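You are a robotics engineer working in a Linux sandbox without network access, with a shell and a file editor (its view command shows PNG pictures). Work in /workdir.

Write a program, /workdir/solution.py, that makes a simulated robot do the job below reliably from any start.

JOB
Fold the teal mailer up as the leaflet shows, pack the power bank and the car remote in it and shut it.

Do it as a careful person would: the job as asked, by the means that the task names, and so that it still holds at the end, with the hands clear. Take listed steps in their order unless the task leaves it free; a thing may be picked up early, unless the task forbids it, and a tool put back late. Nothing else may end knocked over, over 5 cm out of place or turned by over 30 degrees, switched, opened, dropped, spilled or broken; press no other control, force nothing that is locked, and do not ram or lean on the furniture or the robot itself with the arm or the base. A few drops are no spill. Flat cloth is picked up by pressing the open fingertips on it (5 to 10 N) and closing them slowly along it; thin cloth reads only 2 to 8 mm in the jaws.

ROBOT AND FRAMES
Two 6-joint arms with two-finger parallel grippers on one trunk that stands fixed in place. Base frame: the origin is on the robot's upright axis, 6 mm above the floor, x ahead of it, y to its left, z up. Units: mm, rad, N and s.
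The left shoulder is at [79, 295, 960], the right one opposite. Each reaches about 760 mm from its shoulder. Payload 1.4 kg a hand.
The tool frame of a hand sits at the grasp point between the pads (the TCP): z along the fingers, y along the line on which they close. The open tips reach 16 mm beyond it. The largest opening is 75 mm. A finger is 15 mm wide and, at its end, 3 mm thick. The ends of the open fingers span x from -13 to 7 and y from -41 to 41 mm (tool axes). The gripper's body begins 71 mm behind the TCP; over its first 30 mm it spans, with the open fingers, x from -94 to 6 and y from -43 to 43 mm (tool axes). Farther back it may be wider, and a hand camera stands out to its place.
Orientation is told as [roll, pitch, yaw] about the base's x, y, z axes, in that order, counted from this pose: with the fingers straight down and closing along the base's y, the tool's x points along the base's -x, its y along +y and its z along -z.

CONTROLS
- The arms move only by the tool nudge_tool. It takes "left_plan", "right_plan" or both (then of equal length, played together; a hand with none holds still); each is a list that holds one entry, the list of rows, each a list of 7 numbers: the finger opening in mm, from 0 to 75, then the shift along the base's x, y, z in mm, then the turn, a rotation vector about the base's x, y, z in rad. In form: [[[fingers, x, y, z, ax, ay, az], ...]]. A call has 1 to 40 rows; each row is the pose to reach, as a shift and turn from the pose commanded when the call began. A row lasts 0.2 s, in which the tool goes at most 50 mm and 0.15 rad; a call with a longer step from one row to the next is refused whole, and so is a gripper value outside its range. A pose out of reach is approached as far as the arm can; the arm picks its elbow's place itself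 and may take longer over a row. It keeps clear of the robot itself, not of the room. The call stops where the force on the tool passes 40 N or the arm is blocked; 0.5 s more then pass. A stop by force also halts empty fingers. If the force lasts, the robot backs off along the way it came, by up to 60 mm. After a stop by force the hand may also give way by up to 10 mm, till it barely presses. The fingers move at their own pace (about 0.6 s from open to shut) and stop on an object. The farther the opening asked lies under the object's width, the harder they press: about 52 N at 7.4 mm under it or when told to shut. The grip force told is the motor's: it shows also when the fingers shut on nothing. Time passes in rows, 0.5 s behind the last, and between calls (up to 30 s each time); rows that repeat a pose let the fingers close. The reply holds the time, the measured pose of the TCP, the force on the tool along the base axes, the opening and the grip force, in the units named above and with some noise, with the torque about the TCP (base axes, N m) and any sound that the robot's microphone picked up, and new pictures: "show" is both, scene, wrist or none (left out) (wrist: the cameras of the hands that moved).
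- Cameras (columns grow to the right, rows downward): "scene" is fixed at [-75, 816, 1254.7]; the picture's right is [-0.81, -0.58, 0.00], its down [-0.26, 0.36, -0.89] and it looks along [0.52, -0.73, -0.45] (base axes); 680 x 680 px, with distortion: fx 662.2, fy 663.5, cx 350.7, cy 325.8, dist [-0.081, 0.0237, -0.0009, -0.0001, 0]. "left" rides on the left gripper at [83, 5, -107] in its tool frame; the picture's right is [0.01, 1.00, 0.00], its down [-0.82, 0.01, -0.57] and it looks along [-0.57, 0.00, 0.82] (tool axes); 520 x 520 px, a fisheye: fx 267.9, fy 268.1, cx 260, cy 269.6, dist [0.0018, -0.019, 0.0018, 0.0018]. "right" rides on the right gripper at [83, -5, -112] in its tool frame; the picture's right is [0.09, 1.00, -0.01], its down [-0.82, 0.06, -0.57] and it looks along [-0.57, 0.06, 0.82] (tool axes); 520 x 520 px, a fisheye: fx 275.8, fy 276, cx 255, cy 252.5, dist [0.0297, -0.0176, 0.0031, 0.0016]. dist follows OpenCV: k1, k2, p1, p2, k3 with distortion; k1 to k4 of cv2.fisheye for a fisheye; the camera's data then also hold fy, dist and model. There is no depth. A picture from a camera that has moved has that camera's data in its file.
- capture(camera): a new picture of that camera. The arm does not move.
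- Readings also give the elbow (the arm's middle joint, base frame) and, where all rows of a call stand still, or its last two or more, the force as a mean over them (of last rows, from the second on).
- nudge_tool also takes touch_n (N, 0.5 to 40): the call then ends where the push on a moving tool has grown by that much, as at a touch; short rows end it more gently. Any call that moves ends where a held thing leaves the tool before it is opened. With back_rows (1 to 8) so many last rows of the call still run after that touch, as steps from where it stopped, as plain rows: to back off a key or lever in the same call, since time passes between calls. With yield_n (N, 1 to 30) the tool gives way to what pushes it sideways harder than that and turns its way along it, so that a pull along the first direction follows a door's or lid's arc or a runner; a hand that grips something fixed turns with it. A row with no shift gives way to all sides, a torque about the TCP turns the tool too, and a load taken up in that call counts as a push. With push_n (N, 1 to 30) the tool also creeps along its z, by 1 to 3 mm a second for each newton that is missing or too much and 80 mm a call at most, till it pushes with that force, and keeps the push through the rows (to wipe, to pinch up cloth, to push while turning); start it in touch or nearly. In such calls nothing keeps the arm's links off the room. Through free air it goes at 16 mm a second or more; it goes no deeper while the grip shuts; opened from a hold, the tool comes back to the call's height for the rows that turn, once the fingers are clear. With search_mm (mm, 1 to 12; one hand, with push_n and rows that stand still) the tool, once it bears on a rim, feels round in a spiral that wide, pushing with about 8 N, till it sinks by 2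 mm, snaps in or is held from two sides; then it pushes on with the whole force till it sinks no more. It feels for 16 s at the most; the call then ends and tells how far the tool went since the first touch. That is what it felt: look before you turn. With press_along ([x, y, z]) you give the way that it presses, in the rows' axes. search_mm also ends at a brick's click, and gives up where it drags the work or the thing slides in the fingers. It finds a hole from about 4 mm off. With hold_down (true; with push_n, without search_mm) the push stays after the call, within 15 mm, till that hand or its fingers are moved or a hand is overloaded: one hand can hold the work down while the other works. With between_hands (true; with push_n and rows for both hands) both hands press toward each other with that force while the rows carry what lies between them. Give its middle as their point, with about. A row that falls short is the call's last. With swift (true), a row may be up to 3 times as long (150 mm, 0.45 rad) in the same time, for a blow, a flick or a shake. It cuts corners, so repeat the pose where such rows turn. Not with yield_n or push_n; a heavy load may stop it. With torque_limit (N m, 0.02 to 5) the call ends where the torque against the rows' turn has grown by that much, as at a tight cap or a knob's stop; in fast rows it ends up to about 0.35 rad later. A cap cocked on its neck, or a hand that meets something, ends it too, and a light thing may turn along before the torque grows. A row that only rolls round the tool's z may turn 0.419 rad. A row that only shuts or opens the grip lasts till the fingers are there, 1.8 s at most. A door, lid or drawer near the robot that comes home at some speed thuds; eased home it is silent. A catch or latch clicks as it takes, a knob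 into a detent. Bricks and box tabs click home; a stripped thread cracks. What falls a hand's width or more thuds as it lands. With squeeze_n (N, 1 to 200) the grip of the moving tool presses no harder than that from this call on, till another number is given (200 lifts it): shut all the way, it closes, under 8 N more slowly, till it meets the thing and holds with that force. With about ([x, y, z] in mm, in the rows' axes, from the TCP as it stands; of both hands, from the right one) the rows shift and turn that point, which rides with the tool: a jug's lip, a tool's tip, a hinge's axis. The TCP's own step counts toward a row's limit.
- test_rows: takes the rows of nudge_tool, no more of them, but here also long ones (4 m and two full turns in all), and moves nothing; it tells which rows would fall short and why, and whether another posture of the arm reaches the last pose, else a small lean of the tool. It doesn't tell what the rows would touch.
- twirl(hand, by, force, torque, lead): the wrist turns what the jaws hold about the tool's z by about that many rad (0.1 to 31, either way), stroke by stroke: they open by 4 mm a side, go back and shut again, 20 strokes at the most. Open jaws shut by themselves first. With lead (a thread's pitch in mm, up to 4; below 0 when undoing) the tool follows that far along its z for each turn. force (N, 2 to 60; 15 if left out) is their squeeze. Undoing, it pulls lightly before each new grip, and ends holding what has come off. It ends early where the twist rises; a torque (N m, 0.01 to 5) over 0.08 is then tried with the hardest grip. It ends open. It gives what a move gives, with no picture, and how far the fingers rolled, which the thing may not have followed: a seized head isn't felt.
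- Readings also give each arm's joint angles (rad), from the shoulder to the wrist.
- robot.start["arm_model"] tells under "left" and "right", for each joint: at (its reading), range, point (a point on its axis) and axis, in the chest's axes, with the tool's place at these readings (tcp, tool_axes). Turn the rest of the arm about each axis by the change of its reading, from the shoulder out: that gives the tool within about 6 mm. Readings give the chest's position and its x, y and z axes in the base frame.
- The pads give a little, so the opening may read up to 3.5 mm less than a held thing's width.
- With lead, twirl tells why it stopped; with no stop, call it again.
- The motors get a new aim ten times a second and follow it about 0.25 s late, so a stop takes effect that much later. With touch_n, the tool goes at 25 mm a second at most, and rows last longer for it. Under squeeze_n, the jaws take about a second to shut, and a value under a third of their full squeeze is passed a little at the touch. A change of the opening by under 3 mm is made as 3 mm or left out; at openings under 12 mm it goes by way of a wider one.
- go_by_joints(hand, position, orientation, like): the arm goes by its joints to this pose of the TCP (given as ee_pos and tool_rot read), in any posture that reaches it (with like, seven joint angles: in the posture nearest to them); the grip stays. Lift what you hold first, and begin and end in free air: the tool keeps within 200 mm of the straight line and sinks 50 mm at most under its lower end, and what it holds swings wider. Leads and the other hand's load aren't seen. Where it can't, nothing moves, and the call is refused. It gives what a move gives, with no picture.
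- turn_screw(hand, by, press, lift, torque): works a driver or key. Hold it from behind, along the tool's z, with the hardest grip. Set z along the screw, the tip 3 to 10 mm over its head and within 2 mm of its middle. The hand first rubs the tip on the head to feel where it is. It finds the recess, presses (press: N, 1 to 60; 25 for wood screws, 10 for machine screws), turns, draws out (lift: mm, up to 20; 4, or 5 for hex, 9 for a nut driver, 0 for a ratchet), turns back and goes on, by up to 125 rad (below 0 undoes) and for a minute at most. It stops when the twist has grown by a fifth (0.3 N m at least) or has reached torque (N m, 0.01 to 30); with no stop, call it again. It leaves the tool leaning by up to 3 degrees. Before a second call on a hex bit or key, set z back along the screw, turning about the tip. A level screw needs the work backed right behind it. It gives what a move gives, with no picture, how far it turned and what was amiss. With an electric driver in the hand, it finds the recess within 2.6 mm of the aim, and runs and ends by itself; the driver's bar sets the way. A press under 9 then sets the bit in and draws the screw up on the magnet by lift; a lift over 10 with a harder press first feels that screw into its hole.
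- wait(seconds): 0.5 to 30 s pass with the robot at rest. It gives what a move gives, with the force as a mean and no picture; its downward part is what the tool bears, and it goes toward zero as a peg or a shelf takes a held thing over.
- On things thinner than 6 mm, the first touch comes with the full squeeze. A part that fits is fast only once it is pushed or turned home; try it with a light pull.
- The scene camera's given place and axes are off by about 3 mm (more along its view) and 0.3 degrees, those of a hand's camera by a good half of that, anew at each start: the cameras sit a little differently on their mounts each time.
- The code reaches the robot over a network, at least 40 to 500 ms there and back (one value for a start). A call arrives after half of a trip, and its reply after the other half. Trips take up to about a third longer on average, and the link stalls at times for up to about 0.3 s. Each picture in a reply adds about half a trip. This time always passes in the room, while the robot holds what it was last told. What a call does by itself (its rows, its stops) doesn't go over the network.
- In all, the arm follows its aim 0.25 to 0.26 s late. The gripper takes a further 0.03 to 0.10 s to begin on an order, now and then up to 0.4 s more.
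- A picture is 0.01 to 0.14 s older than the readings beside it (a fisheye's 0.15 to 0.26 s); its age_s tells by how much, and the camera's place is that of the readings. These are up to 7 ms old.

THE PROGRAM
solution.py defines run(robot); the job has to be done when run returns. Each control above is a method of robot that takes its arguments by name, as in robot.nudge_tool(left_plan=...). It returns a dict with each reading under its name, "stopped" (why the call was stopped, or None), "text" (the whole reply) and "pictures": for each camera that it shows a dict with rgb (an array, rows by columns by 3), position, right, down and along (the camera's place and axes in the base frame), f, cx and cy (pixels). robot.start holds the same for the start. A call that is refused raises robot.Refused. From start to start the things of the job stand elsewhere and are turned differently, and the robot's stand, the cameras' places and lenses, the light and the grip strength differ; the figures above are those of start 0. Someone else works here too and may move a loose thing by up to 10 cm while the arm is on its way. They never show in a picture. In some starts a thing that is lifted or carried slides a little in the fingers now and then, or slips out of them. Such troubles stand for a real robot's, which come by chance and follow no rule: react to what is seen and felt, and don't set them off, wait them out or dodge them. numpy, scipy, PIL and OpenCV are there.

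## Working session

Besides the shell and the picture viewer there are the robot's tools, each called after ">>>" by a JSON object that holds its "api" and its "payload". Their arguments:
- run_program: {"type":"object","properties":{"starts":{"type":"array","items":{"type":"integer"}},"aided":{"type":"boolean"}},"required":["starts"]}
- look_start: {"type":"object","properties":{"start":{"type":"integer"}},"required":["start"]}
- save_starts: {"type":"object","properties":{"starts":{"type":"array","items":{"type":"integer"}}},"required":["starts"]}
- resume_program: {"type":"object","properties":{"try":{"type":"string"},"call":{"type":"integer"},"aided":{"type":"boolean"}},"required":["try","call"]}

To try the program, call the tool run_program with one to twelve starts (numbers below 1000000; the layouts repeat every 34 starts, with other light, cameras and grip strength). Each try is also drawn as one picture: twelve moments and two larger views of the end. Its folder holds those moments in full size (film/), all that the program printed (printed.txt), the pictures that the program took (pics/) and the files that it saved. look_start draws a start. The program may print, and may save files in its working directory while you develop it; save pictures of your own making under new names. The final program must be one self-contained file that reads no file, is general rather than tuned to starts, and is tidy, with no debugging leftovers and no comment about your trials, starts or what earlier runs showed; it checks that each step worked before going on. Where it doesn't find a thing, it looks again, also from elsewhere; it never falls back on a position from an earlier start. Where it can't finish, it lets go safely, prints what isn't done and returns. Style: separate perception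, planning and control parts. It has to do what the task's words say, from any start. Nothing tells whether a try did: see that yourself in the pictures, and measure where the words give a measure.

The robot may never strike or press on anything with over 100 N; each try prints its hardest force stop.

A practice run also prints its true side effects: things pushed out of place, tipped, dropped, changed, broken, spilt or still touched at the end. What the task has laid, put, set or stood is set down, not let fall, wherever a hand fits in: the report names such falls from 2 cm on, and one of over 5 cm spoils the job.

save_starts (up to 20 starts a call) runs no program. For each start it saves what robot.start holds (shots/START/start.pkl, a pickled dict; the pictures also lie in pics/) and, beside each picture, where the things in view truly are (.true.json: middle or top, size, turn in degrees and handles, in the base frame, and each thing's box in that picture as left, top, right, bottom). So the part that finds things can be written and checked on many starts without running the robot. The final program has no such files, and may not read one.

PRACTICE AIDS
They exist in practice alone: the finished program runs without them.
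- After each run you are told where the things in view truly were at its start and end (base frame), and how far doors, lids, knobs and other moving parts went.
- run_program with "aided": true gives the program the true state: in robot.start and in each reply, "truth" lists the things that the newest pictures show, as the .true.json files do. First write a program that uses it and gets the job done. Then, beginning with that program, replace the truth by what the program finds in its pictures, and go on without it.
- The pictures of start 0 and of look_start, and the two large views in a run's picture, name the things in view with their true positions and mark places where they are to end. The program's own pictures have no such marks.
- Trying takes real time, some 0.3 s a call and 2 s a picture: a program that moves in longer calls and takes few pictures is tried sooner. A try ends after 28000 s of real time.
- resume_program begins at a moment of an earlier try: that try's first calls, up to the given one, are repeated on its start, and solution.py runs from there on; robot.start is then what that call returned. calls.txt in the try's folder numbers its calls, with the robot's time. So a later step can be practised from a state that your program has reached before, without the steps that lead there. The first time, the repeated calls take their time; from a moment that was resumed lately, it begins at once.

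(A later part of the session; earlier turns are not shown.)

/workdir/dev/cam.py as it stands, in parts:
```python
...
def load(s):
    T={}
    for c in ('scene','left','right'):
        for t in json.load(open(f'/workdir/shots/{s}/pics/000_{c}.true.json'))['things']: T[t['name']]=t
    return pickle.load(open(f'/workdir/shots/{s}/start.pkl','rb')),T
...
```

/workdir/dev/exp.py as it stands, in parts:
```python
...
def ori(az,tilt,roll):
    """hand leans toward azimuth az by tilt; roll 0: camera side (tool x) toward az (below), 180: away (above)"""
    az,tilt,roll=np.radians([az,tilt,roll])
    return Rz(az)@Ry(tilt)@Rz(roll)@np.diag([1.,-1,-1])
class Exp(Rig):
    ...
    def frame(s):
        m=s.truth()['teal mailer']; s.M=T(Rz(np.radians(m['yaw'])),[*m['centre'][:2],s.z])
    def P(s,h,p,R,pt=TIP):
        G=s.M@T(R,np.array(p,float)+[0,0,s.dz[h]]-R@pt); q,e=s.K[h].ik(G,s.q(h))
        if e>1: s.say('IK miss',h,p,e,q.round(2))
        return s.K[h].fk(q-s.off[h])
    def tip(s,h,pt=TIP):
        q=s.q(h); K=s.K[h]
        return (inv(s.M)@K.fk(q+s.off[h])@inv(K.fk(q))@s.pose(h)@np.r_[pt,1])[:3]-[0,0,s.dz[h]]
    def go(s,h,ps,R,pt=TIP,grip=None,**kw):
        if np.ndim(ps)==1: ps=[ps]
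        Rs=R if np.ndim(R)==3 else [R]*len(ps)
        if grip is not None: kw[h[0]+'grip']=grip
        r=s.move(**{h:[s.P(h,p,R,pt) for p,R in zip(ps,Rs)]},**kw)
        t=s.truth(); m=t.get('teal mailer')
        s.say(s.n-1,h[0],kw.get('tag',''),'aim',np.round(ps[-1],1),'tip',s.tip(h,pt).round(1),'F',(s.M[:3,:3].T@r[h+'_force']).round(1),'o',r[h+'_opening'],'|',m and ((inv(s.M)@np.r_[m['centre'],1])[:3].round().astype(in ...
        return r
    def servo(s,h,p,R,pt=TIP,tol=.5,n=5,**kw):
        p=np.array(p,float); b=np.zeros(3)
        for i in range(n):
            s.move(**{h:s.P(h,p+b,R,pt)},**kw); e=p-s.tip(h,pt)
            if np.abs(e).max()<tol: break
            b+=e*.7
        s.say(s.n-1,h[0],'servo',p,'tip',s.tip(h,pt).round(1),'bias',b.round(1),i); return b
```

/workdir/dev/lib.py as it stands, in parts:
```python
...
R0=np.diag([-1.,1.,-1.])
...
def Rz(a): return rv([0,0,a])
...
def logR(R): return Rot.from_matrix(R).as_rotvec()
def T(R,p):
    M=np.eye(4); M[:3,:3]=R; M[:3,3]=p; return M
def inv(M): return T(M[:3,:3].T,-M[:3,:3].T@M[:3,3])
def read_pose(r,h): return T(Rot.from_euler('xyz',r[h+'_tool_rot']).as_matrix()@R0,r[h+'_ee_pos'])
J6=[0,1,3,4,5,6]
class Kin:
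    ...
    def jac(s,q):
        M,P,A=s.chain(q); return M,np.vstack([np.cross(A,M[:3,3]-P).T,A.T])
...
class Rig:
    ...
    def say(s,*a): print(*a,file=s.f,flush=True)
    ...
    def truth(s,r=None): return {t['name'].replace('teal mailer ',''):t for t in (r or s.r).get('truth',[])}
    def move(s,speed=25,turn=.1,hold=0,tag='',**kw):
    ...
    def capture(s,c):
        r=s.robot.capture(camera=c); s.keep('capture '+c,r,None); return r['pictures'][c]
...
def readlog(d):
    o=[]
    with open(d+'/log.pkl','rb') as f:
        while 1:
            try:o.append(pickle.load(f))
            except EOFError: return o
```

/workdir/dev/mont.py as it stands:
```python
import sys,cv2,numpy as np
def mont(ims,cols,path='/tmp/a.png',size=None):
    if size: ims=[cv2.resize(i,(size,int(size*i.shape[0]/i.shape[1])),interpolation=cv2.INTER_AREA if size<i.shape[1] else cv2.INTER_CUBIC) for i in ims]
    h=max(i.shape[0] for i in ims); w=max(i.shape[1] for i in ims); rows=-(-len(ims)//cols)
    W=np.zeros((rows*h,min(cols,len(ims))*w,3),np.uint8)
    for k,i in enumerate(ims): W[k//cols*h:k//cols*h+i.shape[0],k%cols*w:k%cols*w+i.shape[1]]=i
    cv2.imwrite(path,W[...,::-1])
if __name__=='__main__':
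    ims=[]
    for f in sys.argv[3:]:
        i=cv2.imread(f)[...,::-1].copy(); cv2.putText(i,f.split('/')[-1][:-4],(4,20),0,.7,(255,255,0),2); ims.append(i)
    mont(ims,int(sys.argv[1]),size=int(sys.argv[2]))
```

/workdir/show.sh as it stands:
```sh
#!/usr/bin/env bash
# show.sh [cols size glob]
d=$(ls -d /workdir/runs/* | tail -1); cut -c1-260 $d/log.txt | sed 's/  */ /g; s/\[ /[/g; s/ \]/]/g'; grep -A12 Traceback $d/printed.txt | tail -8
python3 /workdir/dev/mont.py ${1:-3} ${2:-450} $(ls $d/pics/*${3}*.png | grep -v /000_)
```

```bash
cd /workdir; bash show.sh
```

```text
1 l aim [-30 15 60] tip [-29.5 15.2 61.] F [-1.5 -1.8 1.3] o 74.9 | ([0, 0, 0], -91.0, 0) 
2 l hold aim [-30 15 10] tip [-30.4 15.1 11.4] F [-0.9 -0.8 1.1] o 74.9 | ([0, 0, 0], -91.0, 0) 
3 l hold aim [-30 15 -12] tip [-25.3 15. -0.9] F [-2.8 -3.9 12.] o 74.6 | ([2, 2, 0], -91.0, 0) 
4 r tilt12 aim [20 -118 30] tip [18.4 -119.6 33.] F [-1.3 0.3 0.2] o 29.5 | ([0, 0, 0], -91.0, 0) 
5 r aim [20 -118 -4] tip [19.3 -118.7 -1.7] F [-1.4 -1.3 7.7] o 29.5 | ([0, 0, 0], -91.0, 0) 
6 r aim [20 -118 2] tip [20.6 -118.3 1.] F [-1. 0.1 -0.8] o 29.5 | ([0, 0, 0], -91.0, 0) 
7 r servo [20. -113. -0.89769616] tip [19.9 -112.7 -1.1] bias [0. 0. 0.] 0
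8 r in aim [20. -108. -0.5] tip [20.5 -109.7 -0.5] F [1.3 -1.8 0.3] o 29.5 | ([0, 0, 0], -91.0, 0) 
9 r in aim [20. -102. -0.5] tip [21.3 -108.2 -1.5] F [3.6 -4.2 2.5] o 29.8 | ([1, 1, 0], -90.0, 0) 
11 r arc5 aim [20. -102.3 4.4] tip [21.1 -108.3 1.6] F [1.2 -1.8 -1.9] o 29.5 | ([1, 1, 0], -90.0, 0) fw=1
12 r arc10 aim [20. -101.7 8.7] tip [19.5 -103.4 7.1] F [2.1 -1.8 0.8] o 29.5 | ([1, 1, 0], -90.0, 0) fw=1
13 r arc20 aim [20. -99.5 17.1] tip [18.2 -100.5 16.1] F [-0.7 0.6 -0.5] o 29.5 | ([1, 1, 0], -90.0, 0) fw=1
14 r tilt25 aim [20 -118 30] tip [20.9 -118.7 29.9] F [-1.9 0.6 -0.3] o 29.5 | ([0, 0, 0], -90.0, 0) fw=1
15 r aim [20 -118 -4] tip [20.4 -117.6 -1.2] F [0.7 -4.9 10.3] o 29.3 | ([0, 0, 0], -90.0, 0) fw=1
16 r aim [20 -118 2] tip [20.5 -118. 0.6] F [-0.6 0.4 -0.5] o 29.5 | ([0, 0, 0], -90.0, 0) fw=1
19 r servo [20. -113. -0.44718994] tip [20.1 -113. 0.] bias [0. 0.1 -0.8] 2
20 r in aim [20. -107.9 -0.8] tip [20.7 -109.7 -0.6] F [0.7 -2.5 2.3] o 29.5 | ([0, 0, 0], -90.0, 0) fw=1
21 r in aim [20. -101.9 -0.8] tip [21.5 -109.2 -1.] F [0.9 -6.6 7.6] o 29.8 | ([0, 0, 0], -90.0, 0) fw=1
23 r arc5 aim [20. -102.2 3.6] tip [20.9 -108.8 -0.] F [-0.9 -0.3 -1.1] o 29.5 | ([0, 1, 0], -90.0, 0) fw=1
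24 r arc10 aim [20. -101.6 7.9] tip [20.6 -108.7 2.9] F [0.3 -1.3 -1.6] o 29.5 | ([0, 1, 0], -90.0, 0) fw=2
25 r arc20 aim [20. -99.4 16.3] tip [17.6 -101.4 13.5] F [-0.1 0. -1.] o 29.5 | ([0, 1, 0], -90.0, 0) fw=1
26 r tilt5 aim [20 -118 30] tip [21.1 -124.7 28.8] F [1.4 -5.8 0.9] o 59.3 | ([0, 0, 0], -90.0, 0) fw=1
27 r aim [20 -118 -4] tip [19.2 -119.4 -2.5] F [0.7 -1.6 8.8] o 59.5 | ([0, 0, 0], -90.0, 0) fw=1
28 r aim [20 -118 2] tip [18.9 -119.5 -1.3] F [1.9 -1.7 -0.3] o 59.5 | ([0, 0, 0], -90.0, 0) fw=1
32 BAD ['right hand out of reach, approached as far as the arm canrow 1 (row 1: the arm would meet the other arm; short by 4.0 mm and 0.0 rad)']
  File "solution.py", line 16, in run
    b=g.servo(R,[X,-113,z0+.8],B,pt)
  File "/workdir/dev/exp.py", line 35, in servo
    s.move(**{h:s.P(h,p+b,R,pt)},**kw); e=p-s.tip(h,pt)
    ~~~~~~^^^^^^^^^^^^^^^^^^^^^^^^^^^^
  File "/workdir/dev/lib.py", line 81, in move
    if bad and 'touch_n' not in a: raise RuntimeError(bad)
                                   ^^^^^^^^^^^^^^^^^^^^^^^
```

```bash
cd /workdir; cat > /tmp/t.py <<'E'
import sys,glob; sys.path.insert(0,'dev')
from lib import *
for runs in (['004_start27'],['004_start14'],['006_start27','007_start27','008_start27','010_start27']):
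  for h in ('left','right'):
    A=[];B=[]
    for run in runs:
        L=readlog('runs/'+run); K=Kin(L[0]['arm_model'][h])
        for r in L[1:-1]:
            if 'move' not in r['what']: continue
            q=np.array(r[h+'_joint angles'])[J6]; M,J=K.jac(q); P=read_pose(r,h); C=r['cmd'][h]
            dq=np.linalg.solve(J,np.r_[(C-P)[:3,3],logR(C[:3,:3]@P[:3,:3].T)])
            A.append(dq);B.append(J.T@np.r_[np.array(r[h+'_force'])/1000,r[h+'_torque']])
    A=np.array(A);B=np.array(B)
    print(runs[0],h,'kp',np.array([np.polyfit(A[:,j],B[:,j],1)[0] for j in range(6)]).round(1),'corr',np.array([np.corrcoef(A[:,j],B[:,j])[0,1] for j in range(6)]).round(2),'tau95',np.percentile(abs(B),95,axis=0).round(2),'dq95',(1000*np.percentile(abs(A),95,axis=0)).round(1))
E
python3 /tmp/t.py
```

```text
004_start27 left kp [13.9 -2.4  1.1 11.9  7.4 -4.8] corr [ 0.16 -0.04  0.01  0.1   0.14 -0.26] tau95 [0.53 0.95 1.34 1.15 0.18 0.18] dq95 [ 4.2 14.4 29.6 17.7  3.9  6.7]
004_start27 right kp [10.6  1.6  1.3 11.9 -3.5 -3.8] corr [ 0.19  0.04  0.03  0.2  -0.18 -0.32] tau95 [0.39 0.66 1.   0.75 0.16 0.09] dq95 [ 5.9 10.3 19.7 16.1  7.2  7.9]
004_start14 left kp [ -1.2 -11.3   4.6   7.8   1.5  -4.2] corr [-0.01 -0.19  0.08  0.11  0.05 -0.2 ] tau95 [0.41 0.67 0.88 0.72 0.19 0.12] dq95 [ 2.8 15.1 22.1 11.8  5.8  5.8]
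004_start14 right kp [  6.3  30.8 -36.7  13.1 -10.8  -7. ] corr [ 0.04  0.5  -0.37  0.12 -0.28 -0.24] tau95 [0.48 0.75 1.15 0.95 0.19 0.15] dq95 [ 2.7  9.5 15.  11.2  5.4  5.7]
006_start27 left kp [-160.8 -248.5   11.7   -9.   -14.   -11.7] corr [-0.5  -0.77  0.06 -0.48 -0.87 -0.52] tau95 [0.94 5.13 2.15 0.66 0.71 0.18] dq95 [ 3.8 20.   9.3 26.  38.8  7.6]
006_start27 right kp [-63.  -74.2 -15.3  -0.3  -9.2  -7.3] corr [-0.47 -0.45 -0.3  -0.01 -0.41 -0.58] tau95 [1.29 2.32 1.17 0.89 0.34 0.15] dq95 [ 8.7 14.2 12.5 36.6 17.2 15. ]
```

```bash
cd /workdir; cat > solution.py <<'E'
import sys; sys.path.insert(0,'/workdir/dev')
from exp import *
def run(robot):
    g=Exp(robot,27); L,R='left','right'
    A=ori(170,42,0)
    g.go(L,[-30,15,60],A,grip=75,speed=40)
    for z in (10,-14): g.go(L,[-30,15,z],A,speed=10,tag='hold')
    ang=lambda: g.truth()['front wall']['now']
    X=20
    arc=lambda a,r:np.array([X,-52.5-r*np.cos(np.radians(a)),r*np.sin(np.radians(a))])
    for tilt,o,r in ((20,30,42),(20,30,36),(35,30,42)):
        g.frame()
        B=ori(-90,tilt,90); pt=np.array([1.5,0,16]); sg=np.sign(B[1,1]); pt[1]=-sg*o/2
        g.go(R,[X,-118,30],B,pt,grip=o,speed=40,tag='tilt%d'%tilt)
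        b=g.servo(R,[X,-113,-.2],B,pt)
        g.go(R,[b+arc(0,54),b+arc(3,r)],B,pt,speed=3,tag='in')
        for a in (8,16,25):
            g.go(R,b+arc(a,r),B,pt,speed=3,tag='arc%d'%a)
        if ang()>8: break
    else: return
    B=ori(-90,35,90)
    g.go(R,arc(25,42),B,pt,speed=3)
    g.capture(R)
    g.go(R,arc(10,70),B,pt,speed=5,tag='out')
    g.go(R,arc(10,70),B,pt,hold=25,tag='wait',grip=0)
    B=ori(-70,35,90)
    for a in (40,70,100):
        g.go(R,[arc(k,45) for k in range(10,a+1,10)],B,speed=5,tag='push%d'%a)
        g.go(R,[arc(k,45) for k in range(a,9,-10)]+[arc(10,70)],B,speed=10,tag='back')
        g.go(R,arc(10,70),B,hold=25,tag='wait')
    g.capture('scene')
E
```

```text
(no output)
```

>>> {"api": "run_program", "payload": {"starts": [27], "aided": true}}

```text
start 27: the program ran to its end; ended at 38 s after 26 calls; force stops 0; side effects: post box is still touched; picture: runs/011_start27/film.png
truly, at the start (base frame, mm): teal mailer middle [452.0, -17.0, 734.0], turned -91.0 degrees; power bank middle [521.0, 287.0, 740.0], turned -98.0 degrees; teal mailer inside top [456.0, -17.0, 735.0], turned -91.0 degrees; car remote middle [495.0, -349.0, 741.0], turned -1.0 degrees; teal mailer left front ear middle [373.0, 91.0, 734.0], turned to -0.0 degrees (shut 90.0, open 0.0); teal mailer front wall middle [371.0, -17.0, 734.0], turned to 0.0 degrees (shut 90.0, open 0.0); teal mailer left outer wall middle [453.0, 100.0, 734.0], turned to -0.0 degrees (shut 90.0, open 0.0); teal mailer left wall top middle [454.0, 132.0, 734.0], turned to 0.0 degrees (shut 90.0, open 0.0); teal mailer right front ear middle [371.0, -124.0, 734.0], turned to -0.0 degrees (shut 90.0, open 0.0); teal mailer left inner wall middle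 [454.0, 164.0, 734.0], turned to 0.0 degrees (shut 90.0, open 0.0); teal mailer right outer wall middle [451.0, -135.0, 734.0], turned to -0.0 degrees (shut 90.0, open 0.0); teal mailer right wall top middle [451.0, -167.0, 734.0], turned to 0.0 degrees (shut 90.0, open 0.0); teal mailer right inner wall middle [450.0, -199.0, 734.0], turned to 0.0 degrees (shut 90.0, open 0.0); teal mailer left back ear middle [533.0, 90.0, 734.0], turned to 0.0 degrees (shut 90.0, open 0.0); teal mailer back wall middle [534.0, -18.0, 734.0], turned to -0.0 degrees (shut 90.0, open 0.0); teal mailer right back ear middle [531.0, -126.0, 734.0], turned to 0.0 degrees (shut 90.0, open 0.0)
truly, at the end (base frame, mm): teal mailer middle [468.0, -20.0, 734.0], turned -84.0 degrees; power bank middle [521.0, 287.0, 740.0], turned -98.0 degrees; teal mailer inside top [472.0, -19.0, 735.0], turned -84.0 degrees; car remote middle [495.0, -349.0, 741.0], turned -1.0 degrees; teal mailer front wall middle [388.0, -28.0, 734.0], turned to 0.0 degrees (shut 90.0, open 0.0); teal mailer back wall middle [550.0, -12.0, 734.0], turned to -0.0 degrees (shut 90.0, open 0.0); teal mailer left outer wall middle [457.0, 97.0, 734.0], turned to 0.0 degrees (shut 90.0, open 0.0); teal mailer left back ear middle [537.0, 96.0, 734.0], turned to 0.0 degrees (shut 90.0, open 0.0); teal mailer right front ear middle [399.0, -135.0, 734.0], turned to 0.0 degrees (shut 90.0, open 0.0); teal mailer left wall top middle [453.0, 129.0, 734.0], turned to -0.0 degrees (shut 90.0, open 0.0); teal mailer left front ear middle [378.0, 80.0, 734.0], turned to 0.0 degrees (shut 90.0, open 0.0); teal mailer right outer wall middle [480.0, -137.0, 734.0], turned to 0.0 degrees (shut 90.0, open 0.0); teal mailer left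 inner wall middle [450.0, 161.0, 734.0], turned to -0.0 degrees (shut 90.0, open 0.0); teal mailer lid middle [629.0, -4.0, 734.0], turned to 0.0 degrees (shut 90.0, open 0.0); teal mailer right back ear middle [559.0, -119.0, 734.0], turned to 0.0 degrees (shut 90.0, open 0.0); teal mailer left lid wing middle [620.0, 94.0, 734.0], turned to 0.0 degrees (shut 90.0, open 0.0)
truly, parts that move: teal mailer left front ear turns from 90 (shut) to 0 (open) degrees: -0 at the start, -0 to -0 on the way, 0 at the end; teal mailer front wall turns from 90 (shut) to 0 (open) degrees: 0 at the start, 0 to 0.4 on the way, 0 at the end; teal mailer left outer wall turns from 90 (shut) to 0 (open) degrees: -0 at the start, -0 to -0 on the way, 0 at the end; teal mailer left wall top turns from 90 (shut) to 0 (open) degrees: 0 at the start, 0 to 0 on the way, -0 at the end; teal mailer right front ear turns from 90 (shut) to 0 (open) degrees: -0 at the start, -0 to -0 on the way, 0 at the end; teal mailer left inner wall turns from 90 (shut) to 0 (open) degrees: 0 at the start, 0 to 0 on the way, -0 at the end; teal mailer right outer wall turns from 90 (shut) to 0 (open) degrees: -0 at the start, -0 to -0 on the way, 0 at the end; teal mailer right wall top turns from 90 (shut) to 0 (open) degrees: 0 at the start, 0 to 0 on the way, 0 at the end
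```

```bash
cd /workdir; bash show.sh
```

```text
1 l aim [-30 15 60] tip [-29.5 15.2 61.] F [-1.5 -1.8 1.3] o 74.9 | ([0, 0, 0], -91.0, 0) 
2 l hold aim [-30 15 10] tip [-30.4 15.1 11.4] F [-0.9 -0.8 1.1] o 74.9 | ([0, 0, 0], -91.0, 0) 
3 l hold aim [-30 15 -14] tip [-24.8 16. -1.5] F [-3.7 -3. 15.] o 74.6 | ([3, 2, 0], -91.0, 0) 
4 r tilt20 aim [20 -118 30] tip [18. -119.8 32.6] F [-1.5 0.1 -0.4] o 29.5 | ([0, 0, 0], -91.0, 0) 
7 r servo [20. -113. -0.2] tip [20.1 -112.7 -0.5] bias [1. -0.7 -0.5] 2
8 r in aim [21. -95.2 1.7] tip [23.5 -105.8 -0.6] F [2.2 -4.8 1.] o 29.8 | ([1, 3, 0], -90.0, 0) 
9 r arc8 aim [21. -94.8 5.4] tip [24. -105. 0.9] F [-0.3 -3.1 -0.9] o 29.8 | ([1, 3, 0], -90.0, 0) 
10 r arc16 aim [21. -93.6 11.1] tip [21.8 -97.1 8.7] F [0.1 -0.1 -0.9] o 29.5 | ([1, 3, 0], -90.0, 0) 
11 r arc25 aim [21. -91.3 17.3] tip [19.4 -91.8 16.] F [-0.9 1.6 -0.6] o 29.5 | ([1, 3, 0], -90.0, 0) 
12 r tilt20 aim [20 -118 30] tip [18.2 -116.5 29.2] F [-2.7 3.2 -1.5] o 29.5 | ([0, 0, 0], -90.0, 0) 
15 r servo [20. -113. -0.2] tip [20. -113.1 -0.7] bias [-0.1 -0.5 -1.2] 2
16 r in aim [19.9 -89. 0.7] tip [22.4 -105.6 -1.2] F [0.7 -7.7 6.] o 30.0 | ([0, 3, 0], -89.0, 0) 
17 r arc8 aim [19.9 -88.7 3.8] tip [23.4 -103.8 -0.5] F [-0.8 -3.5 -0.6] o 29.8 | ([1, 4, 0], -89.0, 0) 
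18 r arc16 aim [19.9 -87.6 8.7] tip [21.7 -93.8 6.8] F [-0.5 -1.4 -1.8] o 29.5 | ([1, 4, 0], -89.0, 0) 
19 r arc25 aim [19.9 -85.7 14.] tip [18.9 -86.7 12.8] F [-0.2 -1. -2.2] o 29.5 | ([1, 4, 0], -89.0, 0) 
20 r tilt35 aim [20 -118 30] tip [19.2 -118.6 27.6] F [-1.1 1.5 -2.1] o 29.5 | ([0, 0, 0], -89.0, 0) 
22 r servo [20. -113. -0.2] tip [20.3 -113.2 0.1] bias [0.7 1.3 -0.1] 1
23 r in aim [20.7 -93.2 2.1] tip [25.4 -100.5 0.2] F [2.4 -6.3 3.9] o 29.8 | ([-2, 7, 0], -84.0, 0) 
24 r arc8 aim [20.7 -92.8 5.7] tip [25.5 -100.7 0.9] F [0.6 -3.7 0.] o 29.8 | ([-2, 7, 0], -84.0, 0) 
25 r arc16 aim [20.7 -91.6 11.5] tip [22.3 -95.1 8.9] F [-0.2 0.3 -1.7] o 29.5 | ([-2, 7, 0], -84.0, 0) 
26 r arc25 aim [20.7 -89.3 17.6] tip [19.8 -90.9 16.2] F [-0.2 0.1 -1.3] o 29.5 | ([-2, 7, 0], -84.0, 0) Traceback (most recent call last):
  File "/workdir/dev/mont.py", line 12, in <module>
    mont(ims,int(sys.argv[1]),size=int(sys.argv[2]))
    ~~~~^^^^^^^^^^^^^^^^^^^^^^^^^^^^^^^^^^^^^^^^^^^^
  File "/workdir/dev/mont.py", line 4, in mont
    h=max(i.shape[0] for i in ims); w=max(i.shape[1] for i in ims); rows=-(-len(ims)//cols)
ValueError: max() iterable argument is empty
```

```bash
cd /workdir
cat >> dev/cam.py <<'E'
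def ray(pic,uv):
    K=np.array([[pic['f'],0,pic['cx']],[0,pic['fy'],pic['cy']],[0,0,1.]]); uv=np.array(uv,float).reshape(-1,1,2)
    n=(cv2.fisheye.undistortPoints if pic['model']=='fisheye' else cv2.undistortPoints)(uv,K,np.array(pic['dist'],float))[:,0]
    return np.c_[n,np.ones(len(n))]@np.array([pic['right'],pic['down'],pic['along']])
def atz(pic,uv,z):
    d=ray(pic,uv); return pic['position']+d*((z-pic['position'][2])/d[:,2:])
E
cat > /tmp/t.py <<'E'
import sys; sys.path.insert(0,'dev')
from cam import *
for obs in ([(0,(385,503)),(5,(327,458)),(6,(450,508))],[(0,(385,553)),(5,(327,546)),(6,(449,566))]):
    A=0;b=0
    for s,uv in obs:
        p=load(s)[0]['pictures']['scene']; d=ray(p,uv)[0]; d/=np.linalg.norm(d); N=np.eye(3)-np.outer(d,d); A=A+N;b=b+N@p['position']
    print(np.linalg.solve(A,b))
E
python3 /tmp/t.py
cat > solution.py <<'E'
import sys; sys.path.insert(0,'/workdir/dev')
from exp import *
def run(robot):
    g=Exp(robot,27); L,R='left','right'
    A=ori(180,15,0)
    g.go(L,[-45,15,60],A,grip=65,speed=40)
    for z in (10,-6): g.go(L,[-45,15,z],A,speed=10,tag='hold')
    g.M=T(Rz(np.radians(-101)),[335,-10,g.z])
    g.go(L,[-45,15,-6],A,speed=10,tag='drag')
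    g.capture('scene')
    g.frame()
    X=65
    arc=lambda a,r:np.array([X,-52.5-r*np.cos(np.radians(a)),r*np.sin(np.radians(a))])
    B=ori(-45,50,45)
    g.go(R,[[X,-125,60],[X,-125,-20],arc(-25,45)],B,grip=0,speed=30)
    g.capture('scene')
    for a in (0,20,45,70,90):
        g.go(R,[arc(k,45) for k in range(-20,a+1,5)],B,speed=5,tag='push%d'%a)
        if a==45:g.capture('scene')
        g.go(R,[arc(k,45) for k in range(a,-21,-10)],B,speed=10,tag='back')
        g.go(R,arc(-20,45),B,hold=25,tag='wait')
    g.capture('scene')
E
```

```text
[157.54178243 437.94742118 862.06402116]
[158.30983399 434.41221544 801.60636947]
```

>>> {"api": "run_program", "payload": {"starts": [27], "aided": true}}

```text
start 27: the program crashed; ended at 15 s after 6 calls; force stops 0; side effects: post box is still touched; picture: runs/012_start27/film.png
truly, at the start (base frame, mm): teal mailer middle [452.0, -17.0, 734.0], turned -91.0 degrees; power bank middle [521.0, 287.0, 740.0], turned -98.0 degrees; teal mailer inside top [456.0, -17.0, 735.0], turned -91.0 degrees; car remote middle [495.0, -349.0, 741.0], turned -1.0 degrees; teal mailer left front ear middle [373.0, 91.0, 734.0], turned to -0.0 degrees (shut 90.0, open 0.0); teal mailer front wall middle [371.0, -17.0, 734.0], turned to 0.0 degrees (shut 90.0, open 0.0); teal mailer left outer wall middle [453.0, 100.0, 734.0], turned to -0.0 degrees (shut 90.0, open 0.0); teal mailer left wall top middle [454.0, 132.0, 734.0], turned to 0.0 degrees (shut 90.0, open 0.0); teal mailer right front ear middle [371.0, -124.0, 734.0], turned to -0.0 degrees (shut 90.0, open 0.0); teal mailer left inner wall middle [454.0, 164.0, 734.0], turned to 0.0 degrees (shut 90.0, open 0.0); teal mailer right outer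 wall middle [451.0, -135.0, 734.0], turned to -0.0 degrees (shut 90.0, open 0.0); teal mailer right wall top middle [451.0, -167.0, 734.0], turned to 0.0 degrees (shut 90.0, open 0.0); teal mailer right inner wall middle [450.0, -199.0, 734.0], turned to 0.0 degrees (shut 90.0, open 0.0); teal mailer left back ear middle [533.0, 90.0, 734.0], turned to 0.0 degrees (shut 90.0, open 0.0); teal mailer back wall middle [534.0, -18.0, 734.0], turned to -0.0 degrees (shut 90.0, open 0.0); teal mailer right back ear middle [531.0, -126.0, 734.0], turned to 0.0 degrees (shut 90.0, open 0.0)
truly, at the end (base frame, mm): teal mailer middle [399.0, -15.0, 734.0], turned -86.0 degrees; power bank middle [521.0, 287.0, 740.0], turned -98.0 degrees; teal mailer inside top [403.0, -15.0, 735.0], turned -86.0 degrees; car remote middle [495.0, -349.0, 741.0], turned -1.0 degrees; teal mailer left outer wall middle [390.0, 102.0, 734.0], turned to 0.0 degrees (shut 90.0, open 0.0); teal mailer front wall middle [318.0, -21.0, 734.0], turned to 0.0 degrees (shut 90.0, open 0.0); teal mailer right front ear middle [327.0, -129.0, 734.0], turned to 0.0 degrees (shut 90.0, open 0.0); teal mailer left front ear middle [311.0, 86.0, 734.0], turned to 0.0 degrees (shut 90.0, open 0.0); teal mailer back wall middle [480.0, -9.0, 734.0], turned to -0.0 degrees (shut 90.0, open 0.0); teal mailer left wall top middle [388.0, 134.0, 734.0], turned to -0.0 degrees (shut 90.0, open 0.0); teal mailer left back ear middle [471.0, 98.0, 734.0], turned to 0.0 degrees (shut 90.0, open 0.0); teal mailer left inner wall middle [385.0, 166.0, 734.0], turned to -0.0 degrees (shut 90.0, open 0.0); teal mailer right outer wall middle [407.0, -133.0, 734.0], turned to 0.2 degrees (shut 90.0, open 0.0); teal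 mailer right wall top middle [410.0, -165.0, 734.0], turned to 0.0 degrees (shut 90.0, open 0.0); teal mailer lid middle [560.0, -4.0, 734.0], turned to -0.0 degrees (shut 90.0, open 0.0); teal mailer right back ear middle [486.0, -117.0, 734.0], turned to 0.0 degrees (shut 90.0, open 0.0)
truly, parts that move: teal mailer left front ear turns from 90 (shut) to 0 (open) degrees: -0 at the start, -0 to -0 on the way, 0 at the end; teal mailer front wall turns from 90 (shut) to 0 (open) degrees: 0 at the start, 0 to 0 on the way, 0 at the end; teal mailer left outer wall turns from 90 (shut) to 0 (open) degrees: -0 at the start, -0 to -0 on the way, 0 at the end; teal mailer left wall top turns from 90 (shut) to 0 (open) degrees: 0 at the start, 0 to 0 on the way, -0 at the end; teal mailer right front ear turns from 90 (shut) to 0 (open) degrees: -0 at the start, -0 to -0 on the way, 0 at the end; teal mailer left inner wall turns from 90 (shut) to 0 (open) degrees: 0 at the start, 0 to 0 on the way, -0 at the end; teal mailer right outer wall turns from 90 (shut) to 0 (open) degrees: -0 at the start, -0 to 0.2 on the way, 0.2 at the end; teal mailer right wall top turns from 90 (shut) to 0 (open) degrees: 0 at the start, 0 to 0 on the way, 0 at the end
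Traceback (most recent call last):
  File "solution.py", line 15, in run
    g.go(R,[[X,-125,60],[X,-125,-20],arc(-25,45)],B,grip=0,speed=30)
    ~~~~^^^^^^^^^^^^^^^^^^^^^^^^^^^^^^^^^^^^^^^^^^^^^^^^^^^^^^^^^^^^
  File "/workdir/dev/exp.py", line 28, in go
    r=s.move(**{h:[s.P(h,p,R,pt) for p,R in zip(ps,Rs)]},**kw)
  File "/workdir/dev/lib.py", line 81, in move
    if bad and 'touch_n' not in a: raise RuntimeError(bad)
                                   ^^^^^^^^^^^^^^^^^^^^^^^
RuntimeError: ["right hand out of reach, approached as far as the arm canrow 20 (row 20: the arm would meet the robot's body; short by 21.0 mm and 0.0 rad)"]
```

```bash
cd /workdir; bash show.sh 2 500
```

```text
1 l aim [-45 15 60] tip [-46.1 14.6 60.8] F [-2.6 -3.4 0.3] o 65.0 | ([0, 0, 0], -91.0, 0) 
2 l hold aim [-45 15 10] tip [-45.8 14.9 11.2] F [-1.6 -2.8 0.3] o 65.0 | ([0, 0, 0], -91.0, 0) 
3 l hold aim [-45 15 -6] tip [-46.5 14.1 -1.7] F [-0.7 -3. 5.8] o 64.8 | ([0, 0, 0], -91.0, 0) 
4 l drag aim [-45 15 -6] tip [-37.8 44.3 3.1] F [-0.5 4.6 12.2] o 64.3 | ([-7, 64, 0], -86.0, 0) 
6 BAD ["right hand out of reach, approached as far as the arm canrow 20 (row 20: the arm would meet the robot's body; short by 21.0 mm and 0.0 rad)"]
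  File "solution.py", line 15, in run
    g.go(R,[[X,-125,60],[X,-125,-20],arc(-25,45)],B,grip=0,speed=30)
    ~~~~^^^^^^^^^^^^^^^^^^^^^^^^^^^^^^^^^^^^^^^^^^^^^^^^^^^^^^^^^^^^
  File "/workdir/dev/exp.py", line 28, in go
    r=s.move(**{h:[s.P(h,p,R,pt) for p,R in zip(ps,Rs)]},**kw)
  File "/workdir/dev/lib.py", line 81, in move
    if bad and 'touch_n' not in a: raise RuntimeError(bad)
                                   ^^^^^^^^^^^^^^^^^^^^^^^
```

```bash
cd /workdir
cat > solution.py <<'E'
import sys; sys.path.insert(0,'/workdir/dev')
from exp import *
def run(robot):
    g=Exp(robot,27); L,R='left','right'
    g.move(right=T(R0,[300,-430,1000]),speed=45)
    c=lambda: (inv(g.M)@np.r_[g.truth()['teal mailer']['centre'],1])[:2]
    for name,A,o,z in (('vert0',ori(-120,0,0),0,-5),('vert0',ori(-120,0,0),0,-12),('vert70',ori(-120,0,0),70,-6),('edge30',ori(180,30,0),0,-7),('hyp20',ori(60,20,180),0,-9),('side30',ori(180,30,90),0,-7),('side20open',ori(180,20,90),30,-3)):
        g.frame()
        g.move(left=g.P(L,[0,40,30],A),lgrip=o,speed=40)
        g.move(left=g.P(L,[0,40,z],A),speed=10)
        for x,y in ((0,-20),(0,40),(-50,40),(0,40)):
            a,b=g.tip(L),c()
            r=g.move(left=g.P(L,[x,y,z],A),speed=5)
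            g.say(name,z,(x,y),'tip',g.tip(L).round(1),'moved',(g.tip(L)-a)[:2].round(),'card',(c()-b).round(),'F',(g.M[:3,:3].T@r['left_force']).round(1),g.truth()['teal mailer']['yaw'])
        g.move(left=g.P(L,[0,40,30],A),speed=20)
E
```

```text
(no output)
```

>>> {"api": "run_program", "payload": {"starts": [27], "aided": true}}

```text
start 27: the program ran to its end; ended at 108 s after 50 calls; force stops 0; side effects: none; picture: runs/013_start27/film.png
truly, at the start (base frame, mm): teal mailer middle [452.0, -17.0, 734.0], turned -91.0 degrees; power bank middle [521.0, 287.0, 740.0], turned -98.0 degrees; teal mailer inside top [456.0, -17.0, 735.0], turned -91.0 degrees; car remote middle [495.0, -349.0, 741.0], turned -1.0 degrees; teal mailer left front ear middle [373.0, 91.0, 734.0], turned to -0.0 degrees (shut 90.0, open 0.0); teal mailer front wall middle [371.0, -17.0, 734.0], turned to 0.0 degrees (shut 90.0, open 0.0); teal mailer left outer wall middle [453.0, 100.0, 734.0], turned to -0.0 degrees (shut 90.0, open 0.0); teal mailer left wall top middle [454.0, 132.0, 734.0], turned to 0.0 degrees (shut 90.0, open 0.0); teal mailer right front ear middle [371.0, -124.0, 734.0], turned to -0.0 degrees (shut 90.0, open 0.0); teal mailer left inner wall middle [454.0, 164.0, 734.0], turned to 0.0 degrees (shut 90.0, open 0.0); teal mailer right outer wall middle [451.0, -135.0, 734.0], turned to -0.0 degrees (shut 90.0, open 0.0); teal mailer right wall top middle [451.0, -167.0, 734.0], turned to 0.0 degrees (shut 90.0, open 0.0); teal mailer right inner wall middle [450.0, -199.0, 734.0], turned to 0.0 degrees (shut 90.0, open 0.0); teal mailer left back ear middle [533.0, 90.0, 734.0], turned to 0.0 degrees (shut 90.0, open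 0.0); teal mailer back wall middle [534.0, -18.0, 734.0], turned to -0.0 degrees (shut 90.0, open 0.0); teal mailer right back ear middle [531.0, -126.0, 734.0], turned to 0.0 degrees (shut 90.0, open 0.0)
truly, at the end (base frame, mm): teal mailer middle [449.0, 18.0, 734.0], turned -90.0 degrees; power bank middle [525.0, 304.0, 740.0], turned -104.0 degrees; teal mailer inside top [453.0, 18.0, 735.0], turned -90.0 degrees; car remote middle [495.0, -349.0, 741.0], turned -1.0 degrees; teal mailer back wall middle [531.0, 17.0, 734.0], turned to -0.0 degrees (shut 90.0, open 0.0); teal mailer left back ear middle [530.0, 125.0, 734.0], turned to 0.0 degrees (shut 90.0, open 0.0); teal mailer lid middle [611.0, 17.0, 734.0], turned to 0.0 degrees (shut 90.0, open 0.0); teal mailer left outer wall middle [450.0, 135.0, 734.0], turned to 0.0 degrees (shut 90.0, open 0.0); teal mailer right back ear middle [529.0, -91.0, 734.0], turned to 0.0 degrees (shut 90.0, open 0.0); teal mailer front wall middle [368.0, 18.0, 734.0], turned to 0.0 degrees (shut 90.0, open 0.0); teal mailer right outer wall middle [449.0, -100.0, 734.0], turned to 0.0 degrees (shut 90.0, open 0.0); teal mailer left lid wing middle [611.0, 115.0, 734.0], turned to 0.0 degrees (shut 90.0, open 0.0); teal mailer left wall top middle [450.0, 168.0, 734.0], turned to 0.1 degrees (shut 90.0, open 0.0); teal mailer right lid wing middle [610.0, -81.0, 734.0], turned to 0.0 degrees (shut 90.0, open 0.0); teal mailer left front ear middle [370.0, 126.0, 734.0], turned to 0.0 degrees (shut 90.0, open 0.0); teal mailer right wall top middle [448.0, -132.0, 734.0], turned to 0.0 degrees (shut 90.0, open 0.0)
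truly, parts that move: teal mailer left front ear turns from 90 (shut) to 0 (open) degrees: -0 at the start, -0 to -0 on the way, 0 at the end; teal mailer front wall turns from 90 (shut) to 0 (open) degrees: 0 at the start, 0 to 0 on the way, 0 at the end; teal mailer left outer wall turns from 90 (shut) to 0 (open) degrees: -0 at the start, -0 to -0 on the way, 0 at the end; teal mailer left wall top turns from 90 (shut) to 0 (open) degrees: 0 at the start, 0 to 0.1 on the way, 0.1 at the end; teal mailer right front ear turns from 90 (shut) to 0 (open) degrees: -0 at the start, -0 to -0 on the way, 0 at the end; teal mailer left inner wall turns from 90 (shut) to 0 (open) degrees: 0 at the start, 0 to 0.1 on the way, 0.1 at the end; teal mailer right outer wall turns from 90 (shut) to 0 (open) degrees: -0 at the start, -0 to -0 on the way, 0 at the end; teal mailer right wall top turns from 90 (shut) to 0 (open) degrees: 0 at the start, 0 to 0 on the way, 0 at the end
```

```bash
cd /workdir; bash show.sh 2 500 2>/dev/null
```

```text
IK miss left [0, 40, 30] 47.47114263058051 [0.63 1.56 0.03 1.53 1.57 0.09]
IK miss left [0, 40, -5] 45.11192370717022 [0.63 1.43 0.43 1.26 1.57 0.09]
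vert0 -5 (0, -20) tip [-6.6 -15.5 -0.6] moved [20. -18.] card [12. -11.] F [2.6 5.4 6.] -90.0
IK miss left [0, 40, -5] 43.5523870095477 [0.63 1.4 0.5 1.22 1.57 0.09]
vert0 -5 (0, 40) tip [-19.1 -5.3 -1.6] moved [-12. 10.] card [-5. 4.] F [-0.3 -5.5 7.] -90.0
IK miss left [-50, 40, -5] 18.948486525991537 [0.55 1.41 0.48 1.25 1.57 0.01]
vert0 -5 (-50, 40) tip [-54.5 18.2 -1.1] moved [-35. 23.] card [-28. 19.] F [5.3 2.6 5.] -91.0
IK miss left [0, 40, -5] 43.33648367333993 [0.63 1.39 0.51 1.22 1.57 0.09]
vert0 -5 (0, 40) tip [-36.4 5.2 -1.8] moved [18. -13.] card [8. -6.] F [-0.3 5.2 7.8] -91.0
IK miss left [0, 40, 30] 44.178579804604546 [0.63 1.3 0.57 1.25 1.57 0.09]
IK miss left [0, 40, 30] 38.104859686110665 [0.6 1.28 0.61 1.2 1.57 0.06]
IK miss left [0, 40, -12] 42.25434051519514 [0.6 1.64 0.03 1.46 1.57 0.06]
vert0 -12 (0, -20) tip [-11.7 -6.4 -3.2] moved [12. -15.] card [7. -9.] F [-4.5 1.9 11.9] -91.0
IK miss left [0, 40, -12] 38.000035311224494 [0.6 1.37 0.59 1.15 1.57 0.06]
vert0 -12 (0, 40) tip [-17.5 -2.3 -3.6] moved [-6. 4.] card [0. 0.] F [2.6 1.5 12.7] -91.0
IK miss left [-50, 40, -12] 15.51141295626451 [0.53 1.36 0.59 1.17 1.57 -0.01]
vert0 -12 (-50, 40) tip [-42.1 11. -3.8] moved [-25. 13.] card [-20. 12.] F [6.7 1.8 13.7] -91.0
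IK miss left [0, 40, -12] 42.43580073768664 [0.6 1.44 0.43 1.25 1.57 0.06]
vert0 -12 (0, 40) tip [-38.5 12.5 -2.6] moved [4. 1.] card [-2. 1.] F [-5.3 1.6 13.5] -91.0
IK miss left [0, 40, 30] 44.97988857528821 [0.6 1.36 0.45 1.32 1.57 0.06]
IK miss left [0, 40, 30] 39.594387481255005 [0.58 1.35 0.47 1.31 1.57 0.04]
IK miss left [0, 40, -6] 37.71807238445774 [0.58 1.43 0.43 1.26 1.57 0.04]
vert70 -6 (0, -20) tip [-2. -14.1 -1.5] moved [17. -22.] card [7. -11.] F [0.2 5.3 7.2] -91.0
IK miss left [0, 40, -6] 37.537286783454746 [0.58 1.63 0.03 1.47 1.57 0.04]
vert70 -6 (0, 40) tip [-15.5 2. -0.9] moved [-13. 16.] card [-2. 3.] F [0.7 -5.1 7.7] -91.0
IK miss left [-50, 40, -6] 14.446047859522471 [0.5 1.43 0.43 1.27 1.57 -0.04]
vert70 -6 (-50, 40) tip [-50.3 23.4 -0.5] moved [-35. 21.] card [-28. 18.] F [0.8 -4.1 6.2] -92.0
IK miss left [0, 40, -6] 37.4072812385288 [0.58 1.42 0.45 1.26 1.57 0.04]
vert70 -6 (0, 40) tip [-29.1 10.8 -0.5] moved [21. -13.] card [10. -7.] F [-0.6 4.5 9.5] -92.0
IK miss left [0, 40, 30] 38.6692816262494 [0.58 1.33 0.51 1.29 1.57 0.04]
edge30 -7 (0, -20) tip [6.8 -0.8 0.5] moved [6. -40.] card [4. -30.] F [-0.7 2.8 7.6] -92.0
edge30 -7 (0, 40) tip [4.3 24.4 -1.3] moved [-3. 25.] card [3. 17.] F [-0.9 -5.5 8.1] -92.0
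edge30 -7 (-50, 40) tip [-36.8 42.8 -0.6] moved [-41. 18.] card [-27. 14.] F [3. 2.2 5.] -92.0
edge30 -7 (0, 40) tip [-5.8 44. -1.3] moved [31. 1.] card [21. 3.] F [-4.5 -2.4 8.7] -91.0
IK miss left [0, 40, 30] 86.24487068793377 [0.56 1.41 0.44 1.36 1.57 0.01]
IK miss left [0, 40, -9] 88.67302005313334 [0.56 1.44 0.52 1.34 1.57 0.02]
IK miss left [0, -20, -9] 49.36585894687263 [0.61 1.41 0.58 1.34 1.55 0.07]
hyp20 -9 (0, -20) tip [-27.4 -26.3 -6.4] moved [6. -8.] card [1. -3.] F [-1.6 6.3 23.5] -91.0
IK miss left [0, 40, -9] 92.52084629741867 [0.56 1.38 0.61 1.32 1.57 0.02]
hyp20 -9 (0, 40) tip [-32.6 -22.9 -5.5] moved [-5. 3.] card [0. 0.] F [4. 3.9 18.9] -91.0
IK miss left [-50, 40, -9] 70.44657219581285 [0.49 1.36 0.63 1.31 1.59 -0.06]
hyp20 -9 (-50, 40) tip [-66. -20.4 -2.8] moved [-33. 2.] card [-28. -3.] F [5.4 3.5 11.1] -92.0
IK miss left [0, 40, -9] 87.59252721407633 [0.56 1.67 0.03 1.54 1.57 0.02]
hyp20 -9 (0, 40) tip [-61.5 -17.9 -3.4] moved [5. 3.] card [0. 0.] F [-5. 3.3 20.7] -92.0
IK miss left [0, 40, 30] 86.2900554884408 [0.56 1.41 0.44 1.36 1.57 0.02]
side30 -7 (0, -20) tip [4.4 -11.8 -2.] moved [5. -52.] card [6. -44.] F [0.6 4.5 2.8] -91.0
side30 -7 (0, 40) tip [3. 34.6 -2.9] moved [-1. 46.] card [6. 32.] F [-1.2 -7.5 4.5] -91.0
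side30 -7 (-50, 40) tip [-43.6 40.3 -2.5] moved [-47. 6.] card [-25. 4.] F [2.6 4.9 0.7] -90.0
side30 -7 (0, 40) tip [-1.6 41. -3.1] moved [42. 1.] card [33. 0.] F [-2.4 -2.6 3.2] -90.0
side20open -3 (0, -20) tip [6.9 -4.6 3.5] moved [6. -44.] card [6. -36.] F [-0.6 6.1 6.2] -89.0
side20open -3 (0, 40) tip [1.7 31.4 2.9] moved [-5. 36.] card [2. 25.] F [-1.3 -5.8 4.8] -90.0
side20open -3 (-50, 40) tip [-38.8 39.8 2.7] moved [-41. 8.] card [-29. 7.] F [1.9 2.2 8.4] -90.0
side20open -3 (0, 40) tip [-4.3 39.6 2.2] moved [35. -0.] card [24. 0.] F [-2.9 -2.7 3.3] -90.0
```

```bash
cd /workdir
cat > solution.py <<'E'
import sys; sys.path.insert(0,'/workdir/dev')
from exp import *
def run(robot):
    g=Exp(robot,27); L,R='left','right'
    A=ori(180,20,0)
    for i in range(4):
        g.frame()
        if g.M[0,3]<322: break
        g.go(L,[[-10,15,20],[-10,15,-5]],A,grip=65,speed=30)
        g.M=T(Rz(np.radians(-104)),[300,-10,g.z])
        g.go(L,[[-10,15,-5],[-10,15,20]],A,speed=10,tag='drag')
    g.frame()
    g.go(L,[[-45,15,20],[-45,15,-9]],A,grip=65,speed=30)
    Y=-95
    arc=lambda a,r:np.array([85+r*np.cos(np.radians(a)),Y,r*np.sin(np.radians(a))])
    B=ori(0,55,180)
    B=ori(0,55,90)
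    g.go(R,[[160,Y,60],[160,Y,-18],arc(-25,40)],B,grip=0,speed=30)
    g.capture('scene')
    for a in (10,30,60,90,120):
        g.go(R,[arc(k,40) for k in range(-20,a+1,5)],B,speed=5,tag='push%d'%a)
        if a in(60,120):g.capture('scene')
        g.go(R,[arc(k,40) for k in range(a,-21,-10)],B,speed=10,tag='back')
        g.go(R,arc(-20,40),B,hold=25,tag='wait')
    g.capture('scene')
E
```

```text
(no output)
```

>>> {"api": "run_program", "payload": {"starts": [27], "aided": true}}

```text
start 27: the program crashed; ended at 26 s after 10 calls; force stops 0; side effects: post box is still touched; picture: runs/014_start27/film.png
truly, at the start (base frame, mm): teal mailer middle [452.0, -17.0, 734.0], turned -91.0 degrees; power bank middle [521.0, 287.0, 740.0], turned -98.0 degrees; teal mailer inside top [456.0, -17.0, 735.0], turned -91.0 degrees; car remote middle [495.0, -349.0, 741.0], turned -1.0 degrees; teal mailer left front ear middle [373.0, 91.0, 734.0], turned to -0.0 degrees (shut 90.0, open 0.0); teal mailer front wall middle [371.0, -17.0, 734.0], turned to 0.0 degrees (shut 90.0, open 0.0); teal mailer left outer wall middle [453.0, 100.0, 734.0], turned to -0.0 degrees (shut 90.0, open 0.0); teal mailer left wall top middle [454.0, 132.0, 734.0], turned to 0.0 degrees (shut 90.0, open 0.0); teal mailer right front ear middle [371.0, -124.0, 734.0], turned to -0.0 degrees (shut 90.0, open 0.0); teal mailer left inner wall middle [454.0, 164.0, 734.0], turned to 0.0 degrees (shut 90.0, open 0.0); teal mailer right outer wall middle [451.0, -135.0, 734.0], turned to -0.0 degrees (shut 90.0, open 0.0); teal mailer right wall top middle [451.0, -167.0, 734.0], turned to 0.0 degrees (shut 90.0, open 0.0); teal mailer right inner wall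 middle [450.0, -199.0, 734.0], turned to 0.0 degrees (shut 90.0, open 0.0); teal mailer left back ear middle [533.0, 90.0, 734.0], turned to 0.0 degrees (shut 90.0, open 0.0); teal mailer back wall middle [534.0, -18.0, 734.0], turned to -0.0 degrees (shut 90.0, open 0.0); teal mailer right back ear middle [531.0, -126.0, 734.0], turned to 0.0 degrees (shut 90.0, open 0.0)
truly, at the end (base frame, mm): teal mailer middle [325.0, -14.0, 734.0], turned -89.0 degrees; power bank middle [521.0, 287.0, 740.0], turned -98.0 degrees; teal mailer inside top [329.0, -14.0, 735.0], turned -89.0 degrees; car remote middle [495.0, -349.0, 741.0], turned -1.0 degrees; teal mailer left outer wall middle [323.0, 103.0, 734.0], turned to 0.0 degrees (shut 90.0, open 0.0); teal mailer left back ear middle [403.0, 95.0, 734.0], turned to 0.0 degrees (shut 90.0, open 0.0); teal mailer back wall middle [407.0, -13.0, 734.0], turned to 0.0 degrees (shut 90.0, open 0.0); teal mailer left wall top middle [322.0, 136.0, 734.0], turned to -0.0 degrees (shut 90.0, open 0.0); teal mailer left front ear middle [243.0, 92.0, 734.0], turned to 0.0 degrees (shut 90.0, open 0.0); teal mailer front wall middle [244.0, -16.0, 734.0], turned to 0.0 degrees (shut 90.0, open 0.0); teal mailer left inner wall middle [321.0, 167.0, 734.0], turned to -0.0 degrees (shut 90.0, open 0.0); teal mailer right front ear middle [247.0, -124.0, 734.0], turned to 0.0 degrees (shut 90.0, open 0.0); teal mailer left lid wing middle [485.0, 87.0, 734.0], turned to 0.0 degrees (shut 90.0, open 0.0); teal mailer right wall top middle [328.0, -164.0, 734.0], turned to -0.0 degrees (shut 90.0, open 0.0); teal mailer lid middle [486.0, -11.0, 734.0], turned to -0.0 degrees (shut 90.0, open 0.0); teal mailer right inner wall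 middle [329.0, -196.0, 734.0], turned to -0.0 degrees (shut 90.0, open 0.0)
truly, parts that move: teal mailer left front ear turns from 90 (shut) to 0 (open) degrees: -0 at the start, -0 to -0 on the way, 0 at the end; teal mailer front wall turns from 90 (shut) to 0 (open) degrees: 0 at the start, 0 to 0 on the way, 0 at the end; teal mailer left outer wall turns from 90 (shut) to 0 (open) degrees: -0 at the start, -0 to -0 on the way, 0 at the end; teal mailer left wall top turns from 90 (shut) to 0 (open) degrees: 0 at the start, 0 to 0 on the way, -0 at the end; teal mailer right front ear turns from 90 (shut) to 0 (open) degrees: -0 at the start, -0 to -0 on the way, 0 at the end; teal mailer left inner wall turns from 90 (shut) to 0 (open) degrees: 0 at the start, 0 to 0 on the way, -0 at the end; teal mailer right outer wall turns from 90 (shut) to 0 (open) degrees: -0 at the start, -0 to -0 on the way, 0 at the end; teal mailer right wall top turns from 90 (shut) to 0 (open) degrees: 0 at the start, 0 to 0 on the way, -0 at the end
Traceback (most recent call last):
  File "solution.py", line 18, in run
    g.go(R,[[160,Y,60],[160,Y,-18],arc(-25,40)],B,grip=0,speed=30)
    ~~~~^^^^^^^^^^^^^^^^^^^^^^^^^^^^^^^^^^^^^^^^^^^^^^^^^^^^^^^^^^
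  File "/workdir/dev/exp.py", line 28, in go
    r=s.move(**{h:[s.P(h,p,R,pt) for p,R in zip(ps,Rs)]},**kw)
  File "/workdir/dev/lib.py", line 81, in move
    if bad and 'touch_n' not in a: raise RuntimeError(bad)
                                   ^^^^^^^^^^^^^^^^^^^^^^^
RuntimeError: ["right hand out of reach, approached as far as the arm canrow 22 (row 22: the arm would meet the robot's body; short by 9.0 mm and 0.122 rad)"]
```

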